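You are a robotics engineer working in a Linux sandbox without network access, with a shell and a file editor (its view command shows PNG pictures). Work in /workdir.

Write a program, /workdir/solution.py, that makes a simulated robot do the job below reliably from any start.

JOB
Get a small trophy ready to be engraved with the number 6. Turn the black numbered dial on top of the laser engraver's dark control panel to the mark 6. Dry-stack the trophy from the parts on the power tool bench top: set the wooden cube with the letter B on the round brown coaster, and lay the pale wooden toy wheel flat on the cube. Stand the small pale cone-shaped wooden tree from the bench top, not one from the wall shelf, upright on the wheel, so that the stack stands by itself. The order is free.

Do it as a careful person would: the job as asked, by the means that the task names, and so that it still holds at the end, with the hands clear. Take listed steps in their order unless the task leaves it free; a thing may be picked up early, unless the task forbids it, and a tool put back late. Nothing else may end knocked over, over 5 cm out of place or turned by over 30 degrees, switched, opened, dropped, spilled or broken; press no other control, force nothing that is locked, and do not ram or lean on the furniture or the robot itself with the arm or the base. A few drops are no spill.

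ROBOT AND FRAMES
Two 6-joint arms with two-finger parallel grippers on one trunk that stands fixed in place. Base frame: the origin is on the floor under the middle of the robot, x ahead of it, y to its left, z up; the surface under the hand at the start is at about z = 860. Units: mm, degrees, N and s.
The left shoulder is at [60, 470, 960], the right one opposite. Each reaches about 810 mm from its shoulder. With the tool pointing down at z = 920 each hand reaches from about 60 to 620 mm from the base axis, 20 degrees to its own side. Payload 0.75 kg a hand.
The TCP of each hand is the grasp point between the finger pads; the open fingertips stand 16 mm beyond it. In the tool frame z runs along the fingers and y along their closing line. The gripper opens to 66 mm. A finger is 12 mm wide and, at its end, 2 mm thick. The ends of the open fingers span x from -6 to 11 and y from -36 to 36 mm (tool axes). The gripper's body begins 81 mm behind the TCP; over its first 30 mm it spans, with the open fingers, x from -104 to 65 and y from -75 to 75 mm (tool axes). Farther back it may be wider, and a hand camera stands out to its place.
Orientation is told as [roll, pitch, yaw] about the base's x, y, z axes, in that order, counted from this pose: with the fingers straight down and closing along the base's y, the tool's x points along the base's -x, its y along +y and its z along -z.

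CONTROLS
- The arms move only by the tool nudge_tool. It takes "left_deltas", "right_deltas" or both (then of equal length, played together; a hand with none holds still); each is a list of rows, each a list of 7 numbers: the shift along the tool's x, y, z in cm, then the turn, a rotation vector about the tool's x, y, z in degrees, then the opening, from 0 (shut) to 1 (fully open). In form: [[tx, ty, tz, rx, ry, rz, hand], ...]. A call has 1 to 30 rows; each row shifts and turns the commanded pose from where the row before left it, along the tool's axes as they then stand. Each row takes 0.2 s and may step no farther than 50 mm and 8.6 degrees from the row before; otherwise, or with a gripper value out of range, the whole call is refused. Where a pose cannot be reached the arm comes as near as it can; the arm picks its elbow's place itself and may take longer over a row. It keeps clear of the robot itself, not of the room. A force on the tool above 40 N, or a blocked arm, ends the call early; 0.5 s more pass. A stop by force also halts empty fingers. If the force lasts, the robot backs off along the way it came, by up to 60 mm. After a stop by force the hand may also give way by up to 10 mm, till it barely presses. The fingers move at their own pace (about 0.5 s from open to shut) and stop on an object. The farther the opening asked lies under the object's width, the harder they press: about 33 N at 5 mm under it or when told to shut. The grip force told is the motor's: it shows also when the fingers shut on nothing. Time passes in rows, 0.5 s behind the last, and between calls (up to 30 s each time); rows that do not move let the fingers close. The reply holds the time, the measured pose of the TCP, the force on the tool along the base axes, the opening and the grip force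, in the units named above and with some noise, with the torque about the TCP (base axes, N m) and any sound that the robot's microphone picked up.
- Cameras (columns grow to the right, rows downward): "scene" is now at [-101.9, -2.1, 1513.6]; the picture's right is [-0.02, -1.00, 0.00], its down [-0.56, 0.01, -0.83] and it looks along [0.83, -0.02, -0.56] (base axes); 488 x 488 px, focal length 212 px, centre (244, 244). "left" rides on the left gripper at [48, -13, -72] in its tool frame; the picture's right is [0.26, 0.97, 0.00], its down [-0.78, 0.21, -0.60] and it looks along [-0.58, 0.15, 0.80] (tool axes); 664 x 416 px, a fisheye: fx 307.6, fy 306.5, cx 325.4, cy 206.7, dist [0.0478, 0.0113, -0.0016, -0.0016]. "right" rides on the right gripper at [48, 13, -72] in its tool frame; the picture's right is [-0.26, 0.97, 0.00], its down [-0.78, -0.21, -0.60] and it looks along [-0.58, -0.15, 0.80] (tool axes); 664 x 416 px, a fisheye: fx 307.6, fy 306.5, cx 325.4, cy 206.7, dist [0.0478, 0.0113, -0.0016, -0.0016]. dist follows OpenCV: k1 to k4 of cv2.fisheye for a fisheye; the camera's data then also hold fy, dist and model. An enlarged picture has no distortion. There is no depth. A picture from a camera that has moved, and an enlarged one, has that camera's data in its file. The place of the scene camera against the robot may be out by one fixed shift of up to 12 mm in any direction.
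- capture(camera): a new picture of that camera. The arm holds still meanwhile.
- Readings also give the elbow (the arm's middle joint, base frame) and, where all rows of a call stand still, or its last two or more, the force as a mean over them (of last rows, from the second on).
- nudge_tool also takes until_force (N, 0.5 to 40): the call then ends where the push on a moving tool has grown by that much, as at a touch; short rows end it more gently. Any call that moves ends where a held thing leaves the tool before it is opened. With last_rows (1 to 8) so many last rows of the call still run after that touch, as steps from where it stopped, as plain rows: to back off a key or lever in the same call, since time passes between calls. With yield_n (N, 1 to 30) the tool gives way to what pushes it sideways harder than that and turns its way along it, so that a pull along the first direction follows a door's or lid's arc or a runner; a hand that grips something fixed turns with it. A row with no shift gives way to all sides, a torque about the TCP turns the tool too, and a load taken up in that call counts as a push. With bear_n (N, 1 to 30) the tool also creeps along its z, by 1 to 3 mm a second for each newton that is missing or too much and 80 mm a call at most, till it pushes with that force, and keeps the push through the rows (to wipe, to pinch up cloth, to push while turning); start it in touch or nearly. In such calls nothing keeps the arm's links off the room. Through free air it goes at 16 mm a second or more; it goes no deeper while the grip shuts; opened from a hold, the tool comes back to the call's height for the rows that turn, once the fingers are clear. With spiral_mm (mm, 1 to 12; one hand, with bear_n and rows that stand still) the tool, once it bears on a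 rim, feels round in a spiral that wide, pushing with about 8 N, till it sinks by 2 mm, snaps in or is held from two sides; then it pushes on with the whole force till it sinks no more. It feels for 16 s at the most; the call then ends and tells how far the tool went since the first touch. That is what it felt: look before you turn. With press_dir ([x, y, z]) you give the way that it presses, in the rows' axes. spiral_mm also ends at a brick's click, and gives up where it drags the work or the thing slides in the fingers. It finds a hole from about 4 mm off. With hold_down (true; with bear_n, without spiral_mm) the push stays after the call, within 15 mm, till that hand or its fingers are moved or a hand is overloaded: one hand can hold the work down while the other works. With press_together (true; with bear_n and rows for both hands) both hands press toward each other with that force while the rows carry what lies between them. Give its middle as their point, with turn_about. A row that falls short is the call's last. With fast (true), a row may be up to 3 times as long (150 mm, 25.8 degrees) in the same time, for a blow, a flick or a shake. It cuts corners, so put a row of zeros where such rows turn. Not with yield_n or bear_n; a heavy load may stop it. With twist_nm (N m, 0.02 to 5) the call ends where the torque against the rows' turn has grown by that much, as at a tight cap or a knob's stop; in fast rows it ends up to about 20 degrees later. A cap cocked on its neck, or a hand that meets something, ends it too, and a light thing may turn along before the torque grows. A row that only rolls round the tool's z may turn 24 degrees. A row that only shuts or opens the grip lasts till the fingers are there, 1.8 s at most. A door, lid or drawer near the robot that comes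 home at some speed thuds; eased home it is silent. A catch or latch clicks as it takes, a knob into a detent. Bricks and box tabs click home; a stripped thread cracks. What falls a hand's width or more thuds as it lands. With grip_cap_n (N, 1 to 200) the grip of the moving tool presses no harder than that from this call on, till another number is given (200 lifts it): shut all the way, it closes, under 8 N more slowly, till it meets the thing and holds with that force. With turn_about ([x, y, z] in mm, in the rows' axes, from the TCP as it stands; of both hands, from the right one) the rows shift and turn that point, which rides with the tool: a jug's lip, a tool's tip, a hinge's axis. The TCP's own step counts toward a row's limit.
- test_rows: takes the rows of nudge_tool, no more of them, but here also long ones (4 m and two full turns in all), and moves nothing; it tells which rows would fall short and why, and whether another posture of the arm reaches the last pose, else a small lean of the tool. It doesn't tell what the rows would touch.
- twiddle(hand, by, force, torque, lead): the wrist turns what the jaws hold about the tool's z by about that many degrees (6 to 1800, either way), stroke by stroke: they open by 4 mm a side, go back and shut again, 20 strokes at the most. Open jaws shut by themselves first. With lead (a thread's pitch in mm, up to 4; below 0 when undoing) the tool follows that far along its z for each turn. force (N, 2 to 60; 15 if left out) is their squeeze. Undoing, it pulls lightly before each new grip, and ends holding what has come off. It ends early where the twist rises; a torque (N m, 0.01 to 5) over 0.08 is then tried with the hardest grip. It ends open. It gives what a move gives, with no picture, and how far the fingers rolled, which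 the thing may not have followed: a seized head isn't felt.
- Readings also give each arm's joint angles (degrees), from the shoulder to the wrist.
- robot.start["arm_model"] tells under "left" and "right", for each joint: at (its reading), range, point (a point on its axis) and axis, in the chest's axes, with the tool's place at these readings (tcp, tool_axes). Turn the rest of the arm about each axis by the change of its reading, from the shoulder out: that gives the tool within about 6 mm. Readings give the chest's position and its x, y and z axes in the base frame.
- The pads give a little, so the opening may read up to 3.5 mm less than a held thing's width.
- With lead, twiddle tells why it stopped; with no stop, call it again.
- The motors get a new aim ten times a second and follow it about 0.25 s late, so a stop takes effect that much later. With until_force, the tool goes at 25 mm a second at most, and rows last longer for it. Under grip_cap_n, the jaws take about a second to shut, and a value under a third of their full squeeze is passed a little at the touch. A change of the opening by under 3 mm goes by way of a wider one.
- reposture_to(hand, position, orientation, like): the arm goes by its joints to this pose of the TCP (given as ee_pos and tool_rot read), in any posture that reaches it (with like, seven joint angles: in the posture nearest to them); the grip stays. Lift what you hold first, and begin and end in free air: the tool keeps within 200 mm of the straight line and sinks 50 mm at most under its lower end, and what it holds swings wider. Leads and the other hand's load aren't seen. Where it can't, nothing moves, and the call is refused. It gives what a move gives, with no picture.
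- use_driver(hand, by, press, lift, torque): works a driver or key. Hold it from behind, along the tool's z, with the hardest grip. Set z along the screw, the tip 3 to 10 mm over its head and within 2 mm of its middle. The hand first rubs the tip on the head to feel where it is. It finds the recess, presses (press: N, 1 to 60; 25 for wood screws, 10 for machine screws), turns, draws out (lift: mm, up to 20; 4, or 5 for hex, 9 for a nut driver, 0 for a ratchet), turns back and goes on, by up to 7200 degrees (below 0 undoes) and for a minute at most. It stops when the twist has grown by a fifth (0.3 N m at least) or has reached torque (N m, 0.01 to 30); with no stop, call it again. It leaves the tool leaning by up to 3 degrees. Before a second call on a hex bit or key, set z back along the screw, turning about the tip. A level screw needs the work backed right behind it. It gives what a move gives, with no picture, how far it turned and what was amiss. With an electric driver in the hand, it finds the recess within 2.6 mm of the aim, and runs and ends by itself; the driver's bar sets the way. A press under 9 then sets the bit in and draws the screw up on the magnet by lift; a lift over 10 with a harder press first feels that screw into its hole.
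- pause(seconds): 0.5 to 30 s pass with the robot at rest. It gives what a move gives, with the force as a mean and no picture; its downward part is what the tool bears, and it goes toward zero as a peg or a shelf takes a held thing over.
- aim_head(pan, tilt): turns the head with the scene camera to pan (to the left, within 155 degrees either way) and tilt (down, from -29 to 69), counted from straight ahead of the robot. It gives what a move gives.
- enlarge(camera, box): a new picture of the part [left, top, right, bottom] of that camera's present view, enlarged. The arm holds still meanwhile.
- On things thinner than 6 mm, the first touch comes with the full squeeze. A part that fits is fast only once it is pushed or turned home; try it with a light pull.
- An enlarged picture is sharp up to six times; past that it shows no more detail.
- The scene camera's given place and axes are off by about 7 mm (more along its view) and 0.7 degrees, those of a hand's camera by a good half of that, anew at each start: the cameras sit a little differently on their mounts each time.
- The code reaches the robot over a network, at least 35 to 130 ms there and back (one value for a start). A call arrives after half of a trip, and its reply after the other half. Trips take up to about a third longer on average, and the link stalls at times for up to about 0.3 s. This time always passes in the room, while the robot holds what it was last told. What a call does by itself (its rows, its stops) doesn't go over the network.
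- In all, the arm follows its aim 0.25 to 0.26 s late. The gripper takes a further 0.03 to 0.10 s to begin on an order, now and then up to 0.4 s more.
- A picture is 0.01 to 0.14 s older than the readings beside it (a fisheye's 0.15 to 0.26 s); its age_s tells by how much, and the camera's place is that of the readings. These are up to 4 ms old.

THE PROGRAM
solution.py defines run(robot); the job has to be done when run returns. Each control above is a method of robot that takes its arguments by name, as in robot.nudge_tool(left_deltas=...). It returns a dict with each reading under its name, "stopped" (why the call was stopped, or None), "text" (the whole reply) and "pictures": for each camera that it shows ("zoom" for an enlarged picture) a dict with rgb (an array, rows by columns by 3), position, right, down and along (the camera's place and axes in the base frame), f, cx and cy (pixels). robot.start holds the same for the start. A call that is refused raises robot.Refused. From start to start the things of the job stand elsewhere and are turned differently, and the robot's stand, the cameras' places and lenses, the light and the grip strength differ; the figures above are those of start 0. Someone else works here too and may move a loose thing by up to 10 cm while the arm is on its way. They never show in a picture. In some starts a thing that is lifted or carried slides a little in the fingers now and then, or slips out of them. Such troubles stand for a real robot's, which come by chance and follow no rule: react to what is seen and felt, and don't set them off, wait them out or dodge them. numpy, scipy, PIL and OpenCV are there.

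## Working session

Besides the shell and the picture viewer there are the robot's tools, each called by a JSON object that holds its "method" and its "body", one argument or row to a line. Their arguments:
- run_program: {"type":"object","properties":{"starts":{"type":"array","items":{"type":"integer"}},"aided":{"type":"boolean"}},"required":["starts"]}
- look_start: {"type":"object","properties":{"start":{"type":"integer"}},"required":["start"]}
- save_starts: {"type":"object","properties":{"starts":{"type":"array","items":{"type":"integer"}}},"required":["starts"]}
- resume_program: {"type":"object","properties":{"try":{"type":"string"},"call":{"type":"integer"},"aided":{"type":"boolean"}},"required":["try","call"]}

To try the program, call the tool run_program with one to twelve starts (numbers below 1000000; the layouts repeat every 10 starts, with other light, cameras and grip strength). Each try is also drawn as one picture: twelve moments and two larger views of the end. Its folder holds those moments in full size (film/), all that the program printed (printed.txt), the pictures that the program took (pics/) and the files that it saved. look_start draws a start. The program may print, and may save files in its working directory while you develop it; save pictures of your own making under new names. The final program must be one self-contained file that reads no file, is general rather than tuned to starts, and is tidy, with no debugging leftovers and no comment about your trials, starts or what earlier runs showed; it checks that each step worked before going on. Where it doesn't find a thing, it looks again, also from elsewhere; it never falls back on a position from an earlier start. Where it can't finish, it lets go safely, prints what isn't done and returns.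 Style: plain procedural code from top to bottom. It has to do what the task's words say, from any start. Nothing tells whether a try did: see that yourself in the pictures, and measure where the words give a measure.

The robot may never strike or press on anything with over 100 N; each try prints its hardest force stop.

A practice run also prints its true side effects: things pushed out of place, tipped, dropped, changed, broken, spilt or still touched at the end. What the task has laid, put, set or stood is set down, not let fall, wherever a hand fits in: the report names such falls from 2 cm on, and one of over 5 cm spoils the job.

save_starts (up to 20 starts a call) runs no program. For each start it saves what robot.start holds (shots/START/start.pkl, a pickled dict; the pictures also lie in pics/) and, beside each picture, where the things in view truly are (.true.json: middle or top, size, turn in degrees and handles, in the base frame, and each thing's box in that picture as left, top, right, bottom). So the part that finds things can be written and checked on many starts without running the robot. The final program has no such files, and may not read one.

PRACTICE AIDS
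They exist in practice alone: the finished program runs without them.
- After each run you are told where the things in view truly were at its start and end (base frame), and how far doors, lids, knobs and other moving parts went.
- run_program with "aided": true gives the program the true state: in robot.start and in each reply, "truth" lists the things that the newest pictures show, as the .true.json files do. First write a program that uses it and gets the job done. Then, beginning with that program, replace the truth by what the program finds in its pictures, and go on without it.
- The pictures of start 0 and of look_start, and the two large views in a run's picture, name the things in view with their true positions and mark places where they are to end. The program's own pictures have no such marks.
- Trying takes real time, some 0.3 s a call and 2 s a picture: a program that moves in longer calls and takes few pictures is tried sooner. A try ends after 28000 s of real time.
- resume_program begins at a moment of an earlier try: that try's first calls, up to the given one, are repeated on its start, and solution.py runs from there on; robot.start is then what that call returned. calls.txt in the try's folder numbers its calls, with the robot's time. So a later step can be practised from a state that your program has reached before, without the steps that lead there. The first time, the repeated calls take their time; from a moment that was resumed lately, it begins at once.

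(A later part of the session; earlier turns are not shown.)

```bash
cd /workdir && ls && cat dev/build.sh && cat dev/s0_head.py && cat dev/s2_arm.py
```

```text
__pycache__
dev
final.py
lg.sh
mont.py
pics
runs
shots
solution.py
start0
v1.py
v1_logged.py
cd /workdir/dev; cat s0_head.py s1_vision.py s2_arm.py s3_survey.py s4_plan.py s5_job.py > ../final.py
if [ "$1" = final ]; then cp ../final.py ../solution.py; else cat ../final.py logger.py > ../solution.py; fi; python3 -m py_compile ../solution.py
"""Turn the engraver's dial to 6 and stack cube, wheel and tree on the coaster.

The head camera maps the bench and finds the parts by fitting their outlines.
Each hand finds its true pose in that map by matching its own picture to the
bench's grain, since the motors' readings are off by millimetres and degrees.
Lengths are in mm, angles in degrees, poses are 4 x 4 matrices.
"""
from itertools import islice, product

import cv2
import numpy as np
from scipy.spatial.transform import Rotation

BENCH_Z = 860.0
PANEL_Z = BENCH_Z + 190.0
MAP_LOW, MAP_HIGH = (210, -470), (860, 470)
STACK = ["coaster", "cube", "wheel", "tree"]
HEIGHT = {"coaster": 14.0, "cube": 40.0, "wheel": 14.0, "tree": 102.0}

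# Round parts as (radius, height) from the foot up, and the circles that show on them.
PROFILE = {
    "coaster": [(43.5, 0), (44.7, 1.5), (44.7, 12.5), (43.5, 14)],
    "wheel": [(20.9, 0), (23.7, 2.8), (23.7, 10.9), (20.9, 14)],
    "tree": [(26, 0), (26, 8.4), (16.5, 30), (22, 30), (11, 53.2), (15.8, 53.2), (6, 75.6), (9.5, 75.6), (0.5, 102)],
    "knob": [(7, 0), (7, 14), (15.3, 14), (15.3, 20.5), (13.5, 22)],
}
CIRCLES = {
    "coaster": [(44.7, 1.5), (44.7, 12.5), (36.7, 14)],
    "wheel": [(23.7, 2.8), (23.7, 10.9), (20.9, 14), (16.8, 14), (7, 14), (2.7, 14)],
    "tree": [(26, 0), (26, 8.4), (22, 30), (15.8, 53.2), (9.5, 75.6)],
    "knob": [(7, 0), (15.3, 14), (15.3, 20.5)],
}

# Bodies to keep clear of, as (x, y, bottom, top, half length, half width, rounding) in each thing's frame.
# The engraver's frame lies at the foot of its dial.
SOLIDS = {
    "coaster": [(0, 0, 0, 14, 0, 0, 45)],
    "cube": [(0, 0, 0, 40, 18, 18, 2)],
    "wheel": [(0, 0, 0, 14, 0, 0, 24)],
    "tree": [(0, 0, 0, 15, 0, 0, 26), (0, 0, 15, 45, 0, 0, 22), (0, 0, 45, 70, 0, 0, 16), (0, 0, 70, 102, 0, 0, 8)],
    "panel": [(15, 250, -190, 0, 175, 300, 0), (-174, 0, -108, -72, 14, 18, 0), (-180, 270, -32, -12, 22, 70, 0),
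              (-110, 0, 0, 10, 0, 20, 13)],
    "knob": [(0, 0, 0, 24, 0, 0, 16)],
}
LYING_TREE = np.array([[-0.259, 0, 0.966, -27], [0, 1, 0, 0], [-0.966, 0, -0.259, 29], [0, 0, 0, 1]])
CLUTTER_HEIGHT = 75.0
GOOD_FIT = {"coaster": 0.35, "cube": 0.31, "wheel": 0.35, "tree": 0.3, "panel": 0.3}

# The dial's marks lie 30 degrees apart, clockwise, with the middle of the scale toward the display.
MARK_STEP, MIDDLE_MARK, WANTED_MARK = 30.0, 4.5, 6

# The arm: link lengths, and how far each joint trails its aim when it last went down or up in angle.
UPPER_ARM, FOREARM, HAND = 305.9, 300.0, 199.7
JOINT_LAG = np.array([[0.12, 2.3, 0.25, 0.15, 0.2, 0.2], [-0.12, 0.3, -0.5, -0.15, -0.1, -0.2]])
OPEN_WIDTH = 66.0
LOOK_FROM = 60.0

# One open finger in the tool frame: its outline as the hand camera sees it, and its hull.
FINGER_EDGE = [(-13.3, 36.1, -20), (-1.4, 32.9, 15.4), (8.5, 33.2, 15.8), (14.8, 46.5, -15)]
FINGER_HULL = [(-2, 32.5, 16), (9, 32.5, 16), (9, 35, 16), (-2, 35, 16), (21, 57, -38), (21, 37, -38),
               (-23, 37, -50), (31, 39, -52), (31, 60, -52), (-28, 60, -55), (22, 39, -75), (-28, 39, -75)]


# Spheres (x, y, z, radius) round a finger, from its inner face, and round the rest of the hand, with a margin.
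FINGER_BALLS = np.array([(3.5, 1.5, 11, 5.5), (2, 6, -3, 11), (1, 11, -20, 17), (-9, 15, -42, 18), (12, 15, -42, 18),
                         (-14, 16, -62, 19), (16, 16, -62, 19)])
HAND_BALLS = np.array([*[(0, y, -90, 28) for y in range(-60, 61, 30)], (52, -14, -84, 19), (52, 14, -84, 19),
                       (-92, 0, -120, 38), (-50, 0, -128, 28), (0, 0, -125, 40), (0, 0, -165, 39)])

# How things are gripped: the height on the thing, how far along the tool that spot lies, the best tilt,
# and the width that the fingers then read.
GRIP_HEIGHT = {"cube": 22.0, "wheel": 9.5, "tree": 29.5, "knob": 18.0}
GRIP_DEPTH = {"cube": 7.0, "wheel": 11.0, "tree": 5.0, "knob": 10.0}
GRIP_TILT = {"cube": 25.0, "wheel": 20.0, "tree": 35.0, "knob": 25.0}
GRIP_WIDTH = {"cube": (34, 47), "wheel": (41, 51), "tree": (24, 54), "knob": (24, 36)}


# ---------------------------------------------------------------- the arms

def read_pose(reply, name):
    pose = frame(reply[name + "_ee_pos"])
    turn = Rotation.from_euler("xyz", reply[name + "_tool_rot"], degrees=True)
    pose[:3, :3] = turn.as_matrix() @ np.diag([-1.0, 1.0, -1.0])
    return pose


def leaning(position, azimuth, tilt):
    """Tool poses whose fingers close along a level line and lean by tilt toward the azimuth."""
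    level = frame(position, np.multiply.outer(azimuth, (0, 0, 1)))
    return level @ frame(turn=np.multiply.outer(180 - np.asarray(tilt), (0, 1, 0)))


def lean_of(pose):
    azimuth = heading(pose[..., :3, 1]) - 90
    local = frame(turn=np.multiply.outer(-azimuth, (0, 0, 1))) @ pose
    return wrap(azimuth), np.degrees(np.arctan2(local[..., 0, 2], -local[..., 2, 2]))


def to_true(arm, pose):
    true = arm["twist"] @ pose
    true[..., :3, 3] = pose[..., :3, 3] + arm["shift"]
    return true


def to_read(arm, pose):
    read = arm["twist"].T @ pose
    read[..., :3, 3] = pose[..., :3, 3] - arm["shift"]
    return read


def tool_pose(arm):
    return to_true(arm, arm["read"])


def joints(arm, read):
    """Swing, lift, elbow bend, forearm roll, wrist bend and tool roll for poses as they read."""
    x, y, z = np.moveaxis(read[..., :3, 3] - HAND * read[..., :3, 2] - arm["shoulder"], -1, 0)
    cos = (x * x + y * y + z * z - UPPER_ARM ** 2 - FOREARM ** 2) / (2 * UPPER_ARM * FOREARM)
    bend = np.arccos(np.clip(cos, -1, 1))
    lift = np.arctan2(np.hypot(x, y), z) - np.arctan2(FOREARM * np.sin(bend), UPPER_ARM + FOREARM * np.cos(bend))
    swing, lift, bend = np.degrees([np.arctan2(y, x), lift, bend])
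    rest = np.swapaxes(leaning((0, 0, 0), swing, 180 - lift - bend), -1, -2) @ read
    wrist = np.degrees([np.arctan2(rest[..., 1, 2], rest[..., 0, 2]), np.arccos(np.clip(rest[..., 2, 2], -1, 1)),
                        np.arctan2(rest[..., 2, 1], -rest[..., 2, 0])])
    return np.stack([swing, lift, bend, *wrist], axis=-1)


def pose_from_joints(arm, angles):
    pose = frame(arm["shoulder"])
    for angle, axis, link in zip(angles, [2, 1, 1, 2, 1, 2], [0, 0, UPPER_ARM, FOREARM, 0, HAND]):
        pose = pose @ frame((0, 0, link), angle * np.eye(3)[axis])
    return pose


def joint_room(angles):
    """Degrees left before the nearest joint limit, the stretched elbow or the straight wrist."""
    low, high = np.array([-170, -60, 6, -170, 8, -170]), np.array([170, 80, 150, 170, 124, 170])
    return np.minimum(angles - low, high - angles).min(-1)


def new_arm(start, name):
    read = read_pose(start, name)
    shoulder = np.add(start["arm_model"][name]["point"][1], start["chest position"])
    return {"name": name, "shoulder": shoulder, "home": read, "read": read, "aim": read, "opening": 1.0,
            "width": start[name + "_grip_width"], "lag": JOINT_LAG.copy(), "rising": np.zeros(6, int),
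            "joints": start[name + "_joint angles"],
            "shift": np.zeros(3), "twist": np.eye(4), "part": None, "held": None,
            "camera": np.linalg.inv(read) @ as_view(start["pictures"][name])["pose"]}


def take_reading(arm, reply):
    arm["read"] = read_pose(reply, arm["name"])
    arm["width"] = reply[arm["name"] + "_grip_width"]
    arm["joints"] = reply[arm["name"] + "_joint angles"]


def lag_now(arm):
    return arm["lag"][arm["rising"], range(6)]


def reset_aim(robot, arm):
    """Make the arm's aim known: order the pose at which it already stands."""
    aim = pose_from_joints(arm, joints(arm, arm["read"]) - lag_now(arm))
    turn = Rotation.from_matrix(aim[:3, :3] @ np.diag([-1.0, 1.0, -1.0])).as_euler("xyz", degrees=True)
    try:
        reply = robot.reposture_to(hand=arm["name"], position=aim[:3, 3].tolist(), orientation=turn.tolist(),
                                   like=arm["joints"])
        take_reading(arm, reply)
    except robot.Refused:
        pass
    arm["aim"] = aim


def send_rows(robot, arm, rows):
    """Play rows, and tell whether all of them ran."""
    for first in range(0, len(rows), 30):
        reply = robot.nudge_tool(**{arm["name"] + "_deltas": np.array(rows[first:first + 30], float).tolist()})
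        take_reading(arm, reply)
        if reply["stopped"]:
            print(f"The {arm['name']} arm was stopped: {reply['stopped']}")
            reset_aim(robot, arm)
            return False
    return True


def between(start, end, step=20.0, turn_step=4.0):
    """Poses along the straight way from start to end, the end included."""
    turn = turn_of(np.linalg.inv(start) @ end)
    way = end[:3, 3] - start[:3, 3]
    count = int(max(np.linalg.norm(way) / step, np.linalg.norm(turn) / turn_step)) + 1
    share = np.arange(1, count + 1)[:, None] / count
    return shifted(start @ frame(turn=share * turn), share * way)


def follow(robot, arm, poses, touching=False):
    """Go through true poses, aiming each joint ahead by the lag that its friction causes."""
    rows, before = [], joints(arm, arm["read"])
    for angles in joints(arm, to_read(arm, poses)):
        moves = abs(angles - before) > 0.04
        arm["rising"] = np.where(moves, angles > before, arm["rising"])
        before = np.where(moves, angles, before)
        for aim in between(arm["aim"], pose_from_joints(arm, angles - lag_now(arm)), 48, 8.4):
            step = np.linalg.inv(arm["aim"]) @ aim
            rows.append([*step[:3, 3] / 10, *turn_of(step), arm["opening"]])
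            arm["aim"] = aim
    if not send_rows(robot, arm, rows + [[0] * 6 + [arm["opening"]]]):
        return False
    if not touching:
        lag = joints(arm, arm["read"]) - joints(arm, arm["aim"])
        usual = JOINT_LAG[arm["rising"], range(6)]
        arm["lag"][arm["rising"], range(6)] = np.clip(lag, usual - 2.5, usual + 2.5)
    return True


def settle(robot, arm, goal, within=1.0):
    """Go slowly to a true pose and correct until the readings agree."""
    for _ in range(5):
        miss = np.linalg.inv(goal) @ tool_pose(arm)
        if np.linalg.norm(miss[:3, 3]) < within and np.linalg.norm(turn_of(miss)) < within:
            break
        if not follow(robot, arm, between(tool_pose(arm), goal, 6, 2)):
            return False
    return np.linalg.norm((tool_pose(arm) - goal)[:3, 3]) < within + 3


def set_opening(robot, arm, width, rows=4):
    """Move the fingers by degrees to a width; 0 shuts them with full force."""
    openings = np.linspace(arm["width"], width, rows + 1)[1:].clip(0, OPEN_WIDTH) / OPEN_WIDTH
    arm["opening"] = openings[-1]
    return send_rows(robot, arm, [[0] * 6 + [opening] for opening in [*openings, openings[-1]]])


# ---------------------------------------------------------------- the hand cameras

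def hand_view(robot, world, arm):
    """A picture from the hand with the fingers masked. It renews the hand's true pose if it shows enough bench."""
    view = dict(as_view(robot.capture(camera=arm["name"])["pictures"][arm["name"]]), pose=arm["camera"])
    hull = np.add(FINGER_HULL, (0, (arm["width"] - OPEN_WIDTH) / 2, 0))
    hull = np.vstack([hull * share + hull[:, None] * (1 - share) for share in (0.2, 0.5)]).reshape(-1, 3)
    view["hidden"] = grow(hull_mask(view, project(view, hull)) | hull_mask(view, project(view, hull * (1, -1, 1))), 4)
    view["load"] = grow(cover(view, {arm["part"]: arm["held"]} if arm["part"] else {}), 8)
    view["located"] = locate_hand(arm, view, world["ground"])
    view["pose"] = tool_pose(arm) @ arm["camera"]
    return view


def calibrate_camera(arm, picture):
    """Find where the camera sits on the hand from where the open fingertips show."""
    view = dict(as_view(picture), pose=arm["camera"])
    pose, score = fit(view, "fingers", np.eye(4), [12, 12, 14, 0, 0, 0])
    pose, score = fit(view, "fingers", pose, [4, 4, 8, 0, 0, 0])
    if score > 0.4:
        arm["camera"] = np.linalg.inv(pose) @ arm["camera"]
    return score > 0.4


def grain(rgb, mask):
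    """Fine detail of the brightness within the mask."""
    level, weight = colours(rgb, 1.1)[..., 0], mask.astype(np.float32)
    return (level - blur(level * weight, 6) / (blur(weight, 6) + 1e-4)) * weight


def match_patches(expected, known, seen, reach, half=20):
    """Middles of patches of the expected picture, and where they show in the seen one."""
    seen = cv2.copyMakeBorder(seen, reach, reach, reach, reach, cv2.BORDER_CONSTANT)
    pairs = []
    for v in range(half, expected.shape[0] - half, 14):
        for u in range(half, expected.shape[1] - half, 14):
            patch = np.s_[v - half:v + half + 1, u - half:u + half + 1]
            if known[patch].mean() < 0.9:
                continue
            window = seen[v - half:v + half + 2 * reach + 1, u - half:u + half + 2 * reach + 1]
            scores = cv2.matchTemplate(window + np.float32(1e-4) * (np.indices(window.shape).sum(0) % 2 > 0),
                                       expected[patch], cv2.TM_CCOEFF_NORMED)
            _, best, _, (du, dv) = cv2.minMaxLoc(scores)
            if best > 0.55 and 0 < du < 2 * reach and 0 < dv < 2 * reach:
                pairs.append((u, v, u + du - reach, v + dv - reach))
    return np.array(pairs, float).reshape(-1, 4)


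def agreed_change(slopes, misses, tolerance):
    """The pose change on which most matches agree, and which those are."""
    prior = np.diag(1 / np.array([15, 15, 15, 4, 4, 4.0]) ** 2)
    normal, pull = np.einsum("nij,nik->njk", slopes, slopes), np.einsum("nij,ni->nj", slopes, misses)
    picks = np.random.default_rng(0).integers(len(misses), size=(500, 4))
    changes = np.linalg.solve(normal[picks].sum(1) + prior, pull[picks].sum(1)[..., None])[..., 0]
    errors = np.linalg.norm(np.einsum("nij,kj->kni", slopes, changes) - misses, axis=-1)
    error = errors[np.minimum(errors, tolerance).sum(1).argmin()]
    for _ in range(6):
        weight = 1 / (1 + (2 * error / tolerance) ** 2) ** 2
        change = np.linalg.solve(np.tensordot(weight, normal, 1) + prior, weight @ pull)
        error = np.linalg.norm(slopes @ change - misses, axis=-1)
    return change, error < tolerance


def locate_hand(arm, view, ground):
    """Renew the arm's error by matching its picture to the top view of the bench."""
    pixels = pixel_grid(view["rgb"].shape)
    clear = ~view["hidden"] & ~view["load"] & grow(blur(view["rgb"].max(-1), 2) > 12, -4)
    seen, pose = grain(view["rgb"], clear), tool_pose(arm)
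    for reach, tolerance in [(55, 6), (16, 3), (6, 2)]:
        view["pose"] = pose @ arm["camera"]
        points = on_plane(view, pixels, BENCH_Z)
        spots = project(ground, points)
        known = (sample(ground["flat"].astype(np.float32), spots) > 0.99) & (rays(view, pixels)[..., 2] < -0.22)
        pairs = match_patches(grain(sample(ground["rgb"], spots), known), known & clear, seen, reach)
        if len(pairs) < 12:
            return False
        points = on_plane(view, pairs[:, :2], BENCH_Z)
        nudged = [project(dict(view, pose=offset(pose, change) @ arm["camera"]), points) for change in np.eye(6) / 10]
        slopes = (np.stack(nudged, -1) - pairs[:, :2, None]) * 10
        change, agree = agreed_change(slopes, pairs[:, 2:] - pairs[:, :2], tolerance)
        pose = offset(pose, change)
    doubt = np.sqrt(np.diag(np.linalg.pinv(np.einsum("nij,nik->jk", slopes[agree], slopes[agree]))))
    shift, twist = (pose - arm["read"])[:3, 3], frame(turn=turn_of(pose @ np.linalg.inv(arm["read"])))
    if agree.sum() < 20 or doubt.max() > 1 or np.linalg.norm(shift) > 50 or np.linalg.norm(turn_of(twist)) > 11:
        return False
    arm["shift"], arm["twist"] = shift, twist
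    return True
```

```bash
cd /workdir && cat dev/e5.py && cat dev/logger.py
```

```text
def run(robot):
    np.set_printoptions(precision=2, suppress=True, linewidth=170); D=[]
    for name,poses in [('left',[leaning([300,470,1158],0,0),leaning([560,170,1170],15,38)]),('right',[leaning([340,-200,1060],45,20),leaning([480,-10,1060],50,25),leaning([530,60,1040],55,50)])]:
        arm=new_arm(robot.start,name); reset_aim(robot,arm)
        def to(q,n,tag,wait=1):
            q0=joints(arm,arm['aim']); rows=[]
            for k in range(1,n+1):
                for aim in between(arm['aim'],pose_from_joints(arm,q0+(q-q0)*k/n),48,8.4):
                    st=np.linalg.inv(arm['aim'])@aim; rows.append([*st[:3,3]/10,*turn_of(st),1]); arm['aim']=aim
            rows+=[[0]*6+[1]]*wait
            for f in range(0,len(rows),30): r=robot.nudge_tool(**{name+'_deltas':np.array(rows[f:f+30],float).tolist()})
            take_reading(arm,r); D.append((name,tag,q.copy(),joints(arm,arm['read']),r[name+'_wrist_force'],r['stopped']))
        for P in poses:
            q=joints(arm,P); to(q-2,20,'come'); to(q+2,6,'up'); to(q+2,1,'wait',8); to(q+2.3,1,'up.3'); 
            hi=None; lo=D[-1][3]-D[-1][2]
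            for k in (.6,1.2,1.8,2.4): to(q+2.3-k,1,'down%.1f'%k)
            to(q-2,4,'down'); hi=D[-1][3]-D[-1][2]
            to(D[-1][3]+.3-lo,1,'jump+.3'); to(D[-1][3]-.3-hi,1,'jump-.3'); to(D[-1][3]-(lo+hi)/2,1,'relax'); to(D[-1][3]+1.5-lo,1,'jump+1.5'); to(D[-1][3]-1.5-hi,1,'jump-1.5')
    import pickle; pickle.dump(D,open('lag.pkl','wb'))


# ======== development logging (not part of the final program)
import pickle as _pickle, time as _time
_LOG = []; _R = {}
class _Spy:
    def __init__(s, robot): s.r = robot; s.start = robot.start; s.Refused = robot.Refused; s.last = robot.start; s.n = 0
    def __getattr__(s, name):
        def call(**kw):
            r = getattr(s.r, name)(**kw); s.n += 1
            if 'clock' in r: s.last = r
            if 'truth' in r: _R['truth'] = r['truth']
            return r
        return call
def _p(*a): _LOG.append(' '.join(str(x) for x in ('[%d %.0fs]' % (_R['r'].n, _R['r'].last['clock']),) + a))
def _wrap(name, after):
    f = globals()[name]
    def g(*a, **k):
        out = f(*a, **k); after(out, *a, **k); return out
    globals()[name] = g
_VIEWS = []
def _fit(out, view, name, guess, spread, seeds=None):
    if 'tint' in view or name == 'fingers': return
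    d = np.linalg.inv(guess) @ out[0]
    _p('  fit', 'hand' if view['dist'] is not None else 'head', name, '%.2f' % out[1], (out[0] - guess)[:3, 3], turn_of(d), 'at', out[0][:3, 3])
    _VIEWS.append((_R['r'].n, name, out[0], out[1], {k: (cv2.imencode('.png', v.astype(np.uint8))[1] if k in ('rgb', 'hidden') else v) for k, v in view.items() if k in ('rgb', 'pose', 'dist', 'focal', 'centre', 'hidden')}, guess, spread))
def _tr():
    return [(t['name'][-5:], t['centre'], t.get('tilt')) if 'now' not in t else ('dial', t['now']) for t in _R.get('truth', []) if t['name'] in ('letter block', 'toy wheel', 'turned tree', 'laser engraver numeral dial', 'coaster')]
_wrap('fit', _fit)
_wrap('hand_view', lambda v, r, w, a: _p('look', v['located'], a['shift'], turn_of(a['twist']), 'w', a['width'], *_tr()))
_wrap('follow', lambda ok, r, a, poses, t=False: _p('  go', a['name'][0], len(poses), ok, 'T' * t, poses[-1][:3, 3], np.array(lean_of(poses[-1])).round(0), 'miss', (tool_pose(a) - poses[-1])[:3, 3], 'F', r.last[a['name'] + '_wrist_force']))
_wrap('set_opening', lambda ok, r, a, w, n=4: _p('grip', w, ok, a['width'], tool_pose(a)[:3, 3], 'F', r.last[a['name'] + '_wrist_force']))
_wrap('survey', lambda m, r, w, pan: _p('SURVEY', m, w['mark'], w['level'], *_tr()))
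_print = print
def print(*a): _print(*a); _p('>>>', *a)
_run = run
def run(robot):
    np.set_printoptions(precision=1, suppress=True, linewidth=170); _R['r'] = _Spy(robot); t = _time.time()
    try: _run(_R['r'])
    finally:
        _print('calls', _R['r'].n, 'real', round(_time.time() - t)); open('log.txt', 'w').write('\n'.join(_LOG) + '\n'); _pickle.dump(_VIEWS, open('views.pkl', 'wb'))
```

```bash
cd /workdir && cat dev/s1_vision.py dev/s3_survey.py
```

```text
# ---------------------------------------------------------------- poses and cameras

def frame(position=(0, 0, 0), turn=(0, 0, 0)):
    """Poses from positions and rotation vectors."""
    position, turn = np.broadcast_arrays(np.asarray(position, float), np.asarray(turn, float))
    pose = np.zeros(position.shape[:-1] + (4, 4))
    matrices = Rotation.from_rotvec(np.radians(turn).reshape(-1, 3)).as_matrix()
    pose[..., :3, :3] = matrices.reshape(position.shape + (3,))
    pose[..., :3, 3] = position
    pose[..., 3, 3] = 1
    return pose


def turn_of(pose):
    return Rotation.from_matrix(pose[..., :3, :3]).as_rotvec(degrees=True)


def place_points(pose, points):
    return np.asarray(points, float) @ np.swapaxes(pose[..., :3, :3], -1, -2) + pose[..., None, :3, 3]


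def offset(pose, change, pivot=(0, 0, 0)):
    """The pose shifted and turned along its own axes, about a pivot of its own."""
    change = np.asarray(change, float)
    return pose @ frame(change[..., :3] + pivot, change[..., 3:]) @ frame(-np.asarray(pivot, float))


def shifted(pose, by):
    return frame(by) @ pose


def heading(vector):
    return np.degrees(np.arctan2(vector[..., 1], vector[..., 0]))


def wrap(angle, period=360.0):
    return (angle + period / 2) % period - period / 2


def as_view(picture):
    pose = frame(picture["position"])
    pose[:3, :3] = np.transpose([picture["right"], picture["down"], picture["along"]])
    return {"rgb": np.asarray(picture["rgb"], np.uint8), "pose": pose, "dist": picture.get("dist"),
            "focal": np.array([picture["f"], picture.get("fy", picture["f"])]),
            "centre": np.array([picture["cx"], picture["cy"]]) - 0.5}


def project(view, points):
    local = (points - view["pose"][:3, 3]) @ view["pose"][:3, :3]
    if view["dist"] is None:
        scale = 1 / np.maximum(local[..., 2], 1e-3)
    else:
        radius = np.hypot(local[..., 0], local[..., 1]) + 1e-9
        angle = np.minimum(np.arctan2(radius, local[..., 2]), 1.5)
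        scale = angle * np.polyval([*view["dist"][::-1], 1], angle ** 2) / radius
    return view["centre"] + view["focal"] * local[..., :2] * scale[..., None]


def rays(view, pixels):
    flat = (pixels - view["centre"]) / view["focal"]
    ahead = np.ones(flat.shape[:-1])
    if view["dist"] is not None:
        angle = radius = np.linalg.norm(flat, axis=-1) + 1e-9
        for _ in range(6):
            angle = radius / np.polyval([*view["dist"][::-1], 1], angle ** 2)
        ahead = radius / np.tan(angle)
    local = np.concatenate([flat, ahead[..., None]], axis=-1)
    return (local / np.linalg.norm(local, axis=-1, keepdims=True)) @ view["pose"][:3, :3].T


def on_plane(view, pixels, z):
    way, eye = rays(view, pixels), view["pose"][:3, 3]
    return eye + way * ((z - eye[2]) / np.minimum(way[..., 2:], -1e-3))


def pixel_grid(shape):
    return np.dstack(np.meshgrid(np.arange(shape[1]), np.arange(shape[0]))).astype(float)


def sample(image, pixels):
    """The image's values at a 2-D array of pixel places; zero outside it."""
    return cv2.remap(image, np.clip(pixels, -9, 9999).astype(np.float32), None, cv2.INTER_LINEAR)


def blur(image, sigma):
    return cv2.GaussianBlur(image, (0, 0), sigma)


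def grow(mask, pixels):
    """The mask widened by so many pixels, or narrowed if they are negative."""
    disc = cv2.getStructuringElement(cv2.MORPH_ELLIPSE, (2 * abs(pixels) + 1,) * 2)
    return (cv2.dilate if pixels > 0 else cv2.erode)(mask.astype(np.uint8), disc) > 0


def top_view(tiles, z):
    """Pictures from one place, joined into a view straight down on the plane z, at 1 mm a pixel."""
    eye = tiles[0]["pose"][:3, 3]
    view = {"pose": frame(eye, (180, 0, 0)), "dist": None,
            "focal": np.full(2, eye[2] - z), "centre": np.array([eye[0] - MAP_LOW[0], MAP_HIGH[1] - eye[1]])}
    points = on_plane(view, pixel_grid(np.subtract(MAP_HIGH, MAP_LOW)[::-1]), z)
    total, weights = 0, 1e-6
    for tile in tiles:
        pixels = project(tile, points)
        weight = np.minimum(pixels, np.array(tile["rgb"].shape[1::-1]) - 1 - pixels).min(-1).clip(0)
        total = total + sample(tile["rgb"], pixels) * weight[..., None]
        weights = weights + weight[..., None]
    view["rgb"] = (total / weights).astype(np.uint8)
    # The tint is the colour against the bench's, which fills the brightest third of the view.
    image = colours(view["rgb"], 1.5)
    warmth = image[..., 0] + image[..., 2]
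    view["tint"] = image - np.median(image[warmth > np.percentile(warmth, 67)], 0)
    return view


def colours(rgb, sigma=0.8):
    """Brightness, redness and yellowness as logarithms, so that the light only adds to them."""
    red, green, blue = np.log(blur(rgb.astype(np.float32), sigma) + 10).transpose(2, 0, 1)
    return np.dstack([(red + green + blue) / 3, red - green, green - blue])


def hull_mask(view, pixels):
    mask = np.zeros(view["rgb"].shape[:2], np.uint8)
    return cv2.fillConvexPoly(mask, cv2.convexHull(np.clip(pixels, -9999, 9999).astype(np.int32)), 1) > 0


def cover(view, poses):
    """Where these things show in the picture."""
    mask = np.zeros(view["rgb"].shape[:2], bool)
    ring = circle_edges(1, 0)[:, :2]
    for name, pose in poses.items():
        for x, y, bottom, top, length, width, rounding in SOLIDS[name]:
            rim = (x, y) + np.sign(ring + 1e-6) * (length, width) + ring * rounding
            points = [(*spot, z) for spot in rim for z in (bottom, top)]
            mask |= hull_mask(view, project(view, place_points(pose, points)))
    return mask


# ---------------------------------------------------------------- outlines and their fit

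def line_edges(corners, closed=False, spacing=2.0):
    """Rows of point and direction along a chain of corners."""
    corners = np.asarray(corners, float)
    rows = []
    for start, end in zip(corners, np.roll(corners, -1, 0) if closed else corners[1:]):
        length = np.linalg.norm(end - start)
        count = max(1, int(length / spacing))
        rows += [[*(start + (end - start) * (i + 0.5) / count), *((end - start) / length)] for i in range(count)]
    return np.array(rows)


def circle_edges(radius, z, x=0.0, y=0.0):
    angle = np.linspace(0, 2 * np.pi, int(12 + 2.5 * radius), endpoint=False)
    cos, sin = np.cos(angle), np.sin(angle)
    return np.column_stack([x + radius * cos, y + radius * sin, z + 0 * cos, -sin, cos, 0 * cos])


def box_edges(x0, x1, y0, y1, z, spacing=2.0):
    return line_edges([(x0, y0, z), (x1, y0, z), (x1, y1, z), (x0, y1, z)], True, spacing)


def cube_edges(eye):
    """The painted squares' borders on the faces that show, and the outline along the bevels."""
    rows = []
    for turn in [(0, 0, 0), (180, 0, 0), (90, 0, 0), (-90, 0, 0), (0, 90, 0), (0, -90, 0)]:
        for quarter in range(4):
            face = frame((0, 0, 20), turn) @ frame(turn=(0, 0, 90 * quarter))
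            out, _, up = (eye - face[:3, 3]) @ face[:3, :3] - (18, 0, 20)
            if up > 0.2 * np.linalg.norm(eye):
                rows.append(line_edges(place_points(face, [(15.4, -15.4, 20), (15.4, 15.4, 20)])))
            if (up > 0) != (up + out > 0):
                rows.append(line_edges(place_points(face, [(18, -18, 20), (18, 18, 20)])))
    return np.vstack(rows)


def round_edges(name, eye):
    rows = [circle_edges(radius, z) for radius, z in CIRCLES[name]]
    profile = PROFILE[name]
    for (r0, z0), (r1, z1) in zip(profile, profile[1:]):
        if z1 - z0 < 4:
            continue
        cos = (r0 + (r1 - r0) / (z1 - z0) * (eye[2] - z0)) / max(np.hypot(*eye[:2]), 1e-6)
        for side in (-1, 1) if abs(cos) < 1 else ():
            angle = np.arctan2(eye[1], eye[0]) + side * np.arccos(cos)
            rows.append(line_edges([(r * np.cos(angle), r * np.sin(angle), z) for r, z in [(r0, z0), (r1, z1)]]))
    rows = np.vstack(rows)
    way = eye - rows[:, :3]
    sight = rows[:, :3] + np.arange(1.5, 90, 1.5)[:, None, None] * way / np.linalg.norm(way, axis=1)[:, None]
    radii, levels = np.transpose(profile)
    inside = np.hypot(sight[..., 0], sight[..., 1]) < np.interp(sight[..., 2], levels, radii, 0, 0) - 0.6
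    return rows[~inside.any(0)]


def panel_edges():
    """The dial's plate, the display, the two buttons and the panel's sides, about the dial's foot."""
    return np.vstack([box_edges(-37, 37, -37, 37, 0), box_edges(94, 122, -37, 37, 0, 4),
                      box_edges(-160, 190, -50, 50, 0, 10),
                      circle_edges(11, 8, -110, 20), circle_edges(11, 8, -110, -20)])


def edges_of(name, eye):
    """The edges of a thing that show from the eye, both in the thing's own frame."""
    if name == "panel":
        return np.vstack([panel_edges(), round_edges("knob", eye)])
    if name == "fingers":
        return np.vstack([line_edges(np.multiply(FINGER_EDGE, (1, side, 1)), spacing=1.0) for side in (-1, 1)])
    return cube_edges(eye) if name == "cube" else round_edges(name, eye)


def edge_fields(view):
    """Edge strength and direction (as a doubled angle) at three degrees of blur."""
    if "fields" not in view:
        image = colours(view["rgb"]) * np.float32([1, 3, 2])
        dx, dy = [cv2.Sobel(image, cv2.CV_32F, i, 1 - i, scale=1 / 8) for i in (1, 0)]
        xx, yy, xy = (dx * dx).sum(-1), (dy * dy).sum(-1), (dx * dy).sum(-1)
        field = np.dstack([yy - xx, -2 * xy]) / (cv2.dilate(xx + yy, np.ones((5, 5))) + 0.03 ** 2)[..., None]
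        field[view.get("hidden", False)] = 0
        view["fields"] = [blur(field, 2.5), blur(field, 1.2), field]
    return view["fields"]


def open_edges(view, name, pose):
    """The thing's edges that lie in the picture and not behind anything known."""
    eye = np.linalg.solve(pose, view["pose"][:, 3])[:3]
    edges = edges_of(name, eye)
    seen = np.ones(view["rgb"].shape[:2], np.float32) - view.get("hidden", 0)
    return edges[sample(seen, project(view, place_points(pose, edges[:, :3]))[None])[0] > 0.99]


def edge_scores(view, field, edges, poses):
    """For each pose, how well the picture's edges run along the thing's: 1 at best, 0 by chance."""
    pixels = project(view, place_points(poses, edges[:, :3]))
    run = project(view, place_points(poses, edges[:, :3] + edges[:, 3:] * 0.5)) - pixels
    du, dv = run[..., 0], run[..., 1]
    found = sample(field, pixels)
    return ((found[..., 0] * (du * du - dv * dv) + found[..., 1] * 2 * du * dv) / (du * du + dv * dv + 1e-9)).mean(1)


def fit(view, name, guess, spread, seeds=None):
    """The best pose near the guess and its score. Spread bounds three shifts and three turns."""
    random = np.random.default_rng(0)
    spread = np.asarray(spread, float)
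    pivot = (0, 0, min(HEIGHT.get(name, 0) / 2, 35))
    fields = edge_fields(view)
    count = int(np.clip(np.prod(1 + spread / 2), 200, 2500))
    changes = random.uniform(-1, 1, (count, 6)) * spread if seeds is None else seeds
    step = np.minimum(spread / 3, [2, 2, 2, 4, 4, 4])
    pose = guess
    for generation in range(21):
        if generation % 3 == 0:
            edges = open_edges(view, name, pose)
        if len(edges) < 25:
            return guess, 0.0
        scores = edge_scores(view, fields[min(generation // 5, 2)], edges, offset(guess, changes, pivot))
        doubt = 0.015 * ((changes / np.maximum(spread, 1e-6)) ** 2).sum(1)
        best = np.argsort(doubt - scores)[:24]
        pose, score = offset(guess, changes[best[0]], pivot), scores[best[0]]
        parent, one, other = changes[random.choice(best, (3, 120))]
        noise = random.normal(size=(120, 6)) * step * 0.8 ** generation
        changes = np.vstack([changes[best], parent + (one - other) * random.uniform(0, 1.3, (120, 1)) + noise])
    return pose, float(score)


# ---------------------------------------------------------------- the survey by the head camera

def close_look(robot, head, point, half=125.0):
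    """An enlarged picture that reaches so many mm to each side of a point."""
    middle = project(head, np.asarray(point, float))
    reach = min(half * head["focal"][0] / np.linalg.norm(point - head["pose"][:3, 3]), 200)
    middle = np.clip(middle, reach, np.array(head["rgb"].shape[1::-1]) - reach)
    box = [int(value) for value in [*middle - reach, *middle + reach]]
    view = as_view(robot.enlarge(camera="scene", box=box)["pictures"]["zoom"])
    view["pose"][2, 3] = head["pose"][2, 3]
    return view


def rest_poses(name):
    """The ways in which a thing may rest, most likely first, each at several turns."""
    turns = {"cube": range(0, 90, 15), "panel": range(-15, 16, 5)}.get(name, [0])
    rests = [[frame((0, 0, PANEL_Z if name == "panel" else BENCH_Z), (0, 0, turn)) for turn in turns]]
    if name == "tree":
        rests.append([frame((0, 0, BENCH_Z), (0, 0, turn)) @ LYING_TREE for turn in range(0, 360, 10)])
    return rests


def is_upright(pose):
    return pose[2, 2] > 0.7


def fit_resting(view, name, guess, reach):
    """Fit a thing that may have slid and turned on what it rests on."""
    if not is_upright(guess):
        return fit(view, name, guess, [4, reach, reach, 12, 5, 0])
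    return fit(view, name, guess, [reach, reach, 0, 0, 0, {"cube": 12, "panel": 4}.get(name, 0)])


def fit_by_size(view, name, guess, reach):
    """Fit an upright, unturned thing whose distance is left to its apparent size."""
    ray = guess[:3, 3] - view["pose"][:3, 3]
    chance = np.random.default_rng(0).uniform(-1, 1, (3000, 3))
    seeds = np.outer(chance[:, 0] * 50, [*ray / ray[2], 0, 0, 0])
    seeds[:, :2] += chance[:, 1:] * reach
    return fit(view, name, guess, [150, 150, 150, 0, 0, 0], seeds)


def has_its_colour(view, name, pose):
    """Whether much of a part shows wood that is redder than the bench, or the cube's blue paint."""
    _, red, yellow = view["tint"][cover(view, {name: pose})].T
    right = (red > 0.03) & (yellow > -0.15) | (red < -0.5) & (name == "cube")
    return right.sum() > 0.25 * len(right) + 100


def search(view, name, rests):
    """The five most likely places of a thing anywhere in a top view."""
    grid = np.pad(pixel_grid((26, 26)).reshape(-1, 2) * 5 - 62, ((0, 0), (0, 1)))
    found = []
    for x in np.arange(MAP_LOW[0] + 80, MAP_HIGH[0], 130):
        for y in np.arange(MAP_LOW[1] + 80, MAP_HIGH[1], 130):
            options = []
            for rest in rests:
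                pose = shifted(rest, (x, y, 0))
                edges = edges_of(name, np.linalg.solve(pose, view["pose"][:, 3])[:3])[::3]
                scores = edge_scores(view, edge_fields(view)[0], edges, shifted(pose, grid))
                options.append((scores.max(), shifted(pose, grid[scores.argmax()])))
            found.append(max(options, key=lambda option: option[0]))
    found.sort(key=lambda option: -option[0])
    return list(islice((pose for _, pose in found if name == "panel" or has_its_colour(view, name, pose)), 5))


def find(robot, head, view, name):
    """Search a top view for a thing. Gives its pose and the enlarged picture that confirms it."""
    refine = fit_by_size if name == "coaster" else fit_resting
    for rests in rest_poses(name):
        fits = [refine(view, name, guess, 7) for guess in search(view, name, rests)]
        for guess, _ in sorted(fits, key=lambda option: -option[1])[:2]:
            close = close_look(robot, head, place_points(guess, [(0, 0, HEIGHT.get(name, 0) / 2)])[0])
            pose, score = refine(close, name, guess, 4)
            if score > GOOD_FIT[name]:
                return pose, close
    return None, None


def read_dial(view, panel):
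    """The mark, with its fraction, at which the white pointer on the black knob stands."""
    angles = np.arange(-180, 180, 1.5)
    places = np.pad(pixel_grid((11, 11)).reshape(-1, 2) * 0.6 - 3, ((0, 0), (0, 1)))
    poses = panel @ frame(places[:, None], np.outer(-angles, (0, 0, 1))).reshape(-1, 4, 4)
    brightness = colours(view["rgb"])[..., 0]
    middle, left, right, behind = [
        sample(brightness, project(view, place_points(poses, line_edges(ends, spacing=1)[:, :3]))).mean(1)
        for ends in [[(1, y, 22.6), (12, y, 22.6)] for y in (0, 3.5, -3.5)] + [[(-4, 0, 22), (-10, 0, 22)]]]
    contrast = middle - np.maximum((left + right) / 2, behind)
    return MIDDLE_MARK + angles[contrast.argmax() % len(angles)] / MARK_STEP if contrast.max() > 0.6 else None


def mark_bench(ground, poses):
    """Note in the top view where the bench is bare, and how far each spot is from other gear."""
    things = grow(cover(ground, poses), 8)
    bright, red, yellow = np.moveaxis(ground["tint"], -1, 0)
    gear = (yellow < -0.17) | (bright < -0.8)
    wood = grow(~gear & ~things & (abs(red) < 0.12), -3)
    _, labels, stats, _ = cv2.connectedComponentsWithStats(wood.astype(np.uint8))
    bench = grow(hull_mask(ground, np.argwhere(labels == 1 + stats[1:, 4].argmax())[:, ::-1]), -12)
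    gear = grow(grow(gear & bench & ~things, -7), 7)
    ground["flat"] = bench & ~things & ~grow(gear, 10)
    ground["gear"] = cv2.distanceTransform((~gear).astype(np.uint8), cv2.DIST_L2, 3)


def stack_top(robot, head, coaster, level):
    """How many parts stand on the coaster, of those that were put there, and the top one's pose."""
    for level in range(level, 0, -1):
        name, foot = STACK[level], sum(HEIGHT[below] for below in STACK[:level])
        guess = shifted(coaster, (0, 0, foot))
        view = close_look(robot, head, guess[:3, 3] + (0, 0, HEIGHT[name] / 2))
        pose, score = fit(view, name, guess, [22, 22, 0, 0, 0, 45 * (name == "cube")])
        if score > GOOD_FIT[name]:
            return level, pose
    return 0, coaster


def survey(robot, world, pan):
    """Map the bench, find the panel and the parts, and read the dial. Tells what it didn't find."""
    robot.aim_head(pan=pan, tilt=42)
    head = as_view(robot.capture(camera="scene")["pictures"]["scene"])
    tiles = [close_look(robot, head, (500, y, BENCH_Z), 275) for y in (-300, 0, 300)]
    coaster, _ = find(robot, head, top_view(tiles, BENCH_Z), "coaster")
    if coaster is None:
        return "coaster"
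    # The coaster's known size tells the camera's true height over the bench.
    for view in [head, *tiles]:
        view["pose"][2, 3] += BENCH_Z - coaster[2, 3]
    coaster[2, 3] = BENCH_Z
    panel, close = find(robot, head, top_view(tiles, PANEL_Z), "panel")
    mark = None if panel is None else read_dial(close, panel)
    if mark is None:
        return "dial"
    level, top = stack_top(robot, head, coaster, world["level"])
    poses = {"panel": panel, "knob": panel, "coaster": coaster, STACK[level]: top}
    for below, name in zip(STACK, STACK[1:level]):
        poses[name] = shifted(poses[below], (0, 0, HEIGHT[below]))
    ground = top_view(tiles, BENCH_Z)
    for name in STACK[level + 1:]:
        poses[name], _ = find(robot, head, ground, name)
        if poses[name] is None:
            return name
    mark_bench(ground, poses)
    world.update(ground=ground, poses=poses, mark=mark, level=level)
    return None
```

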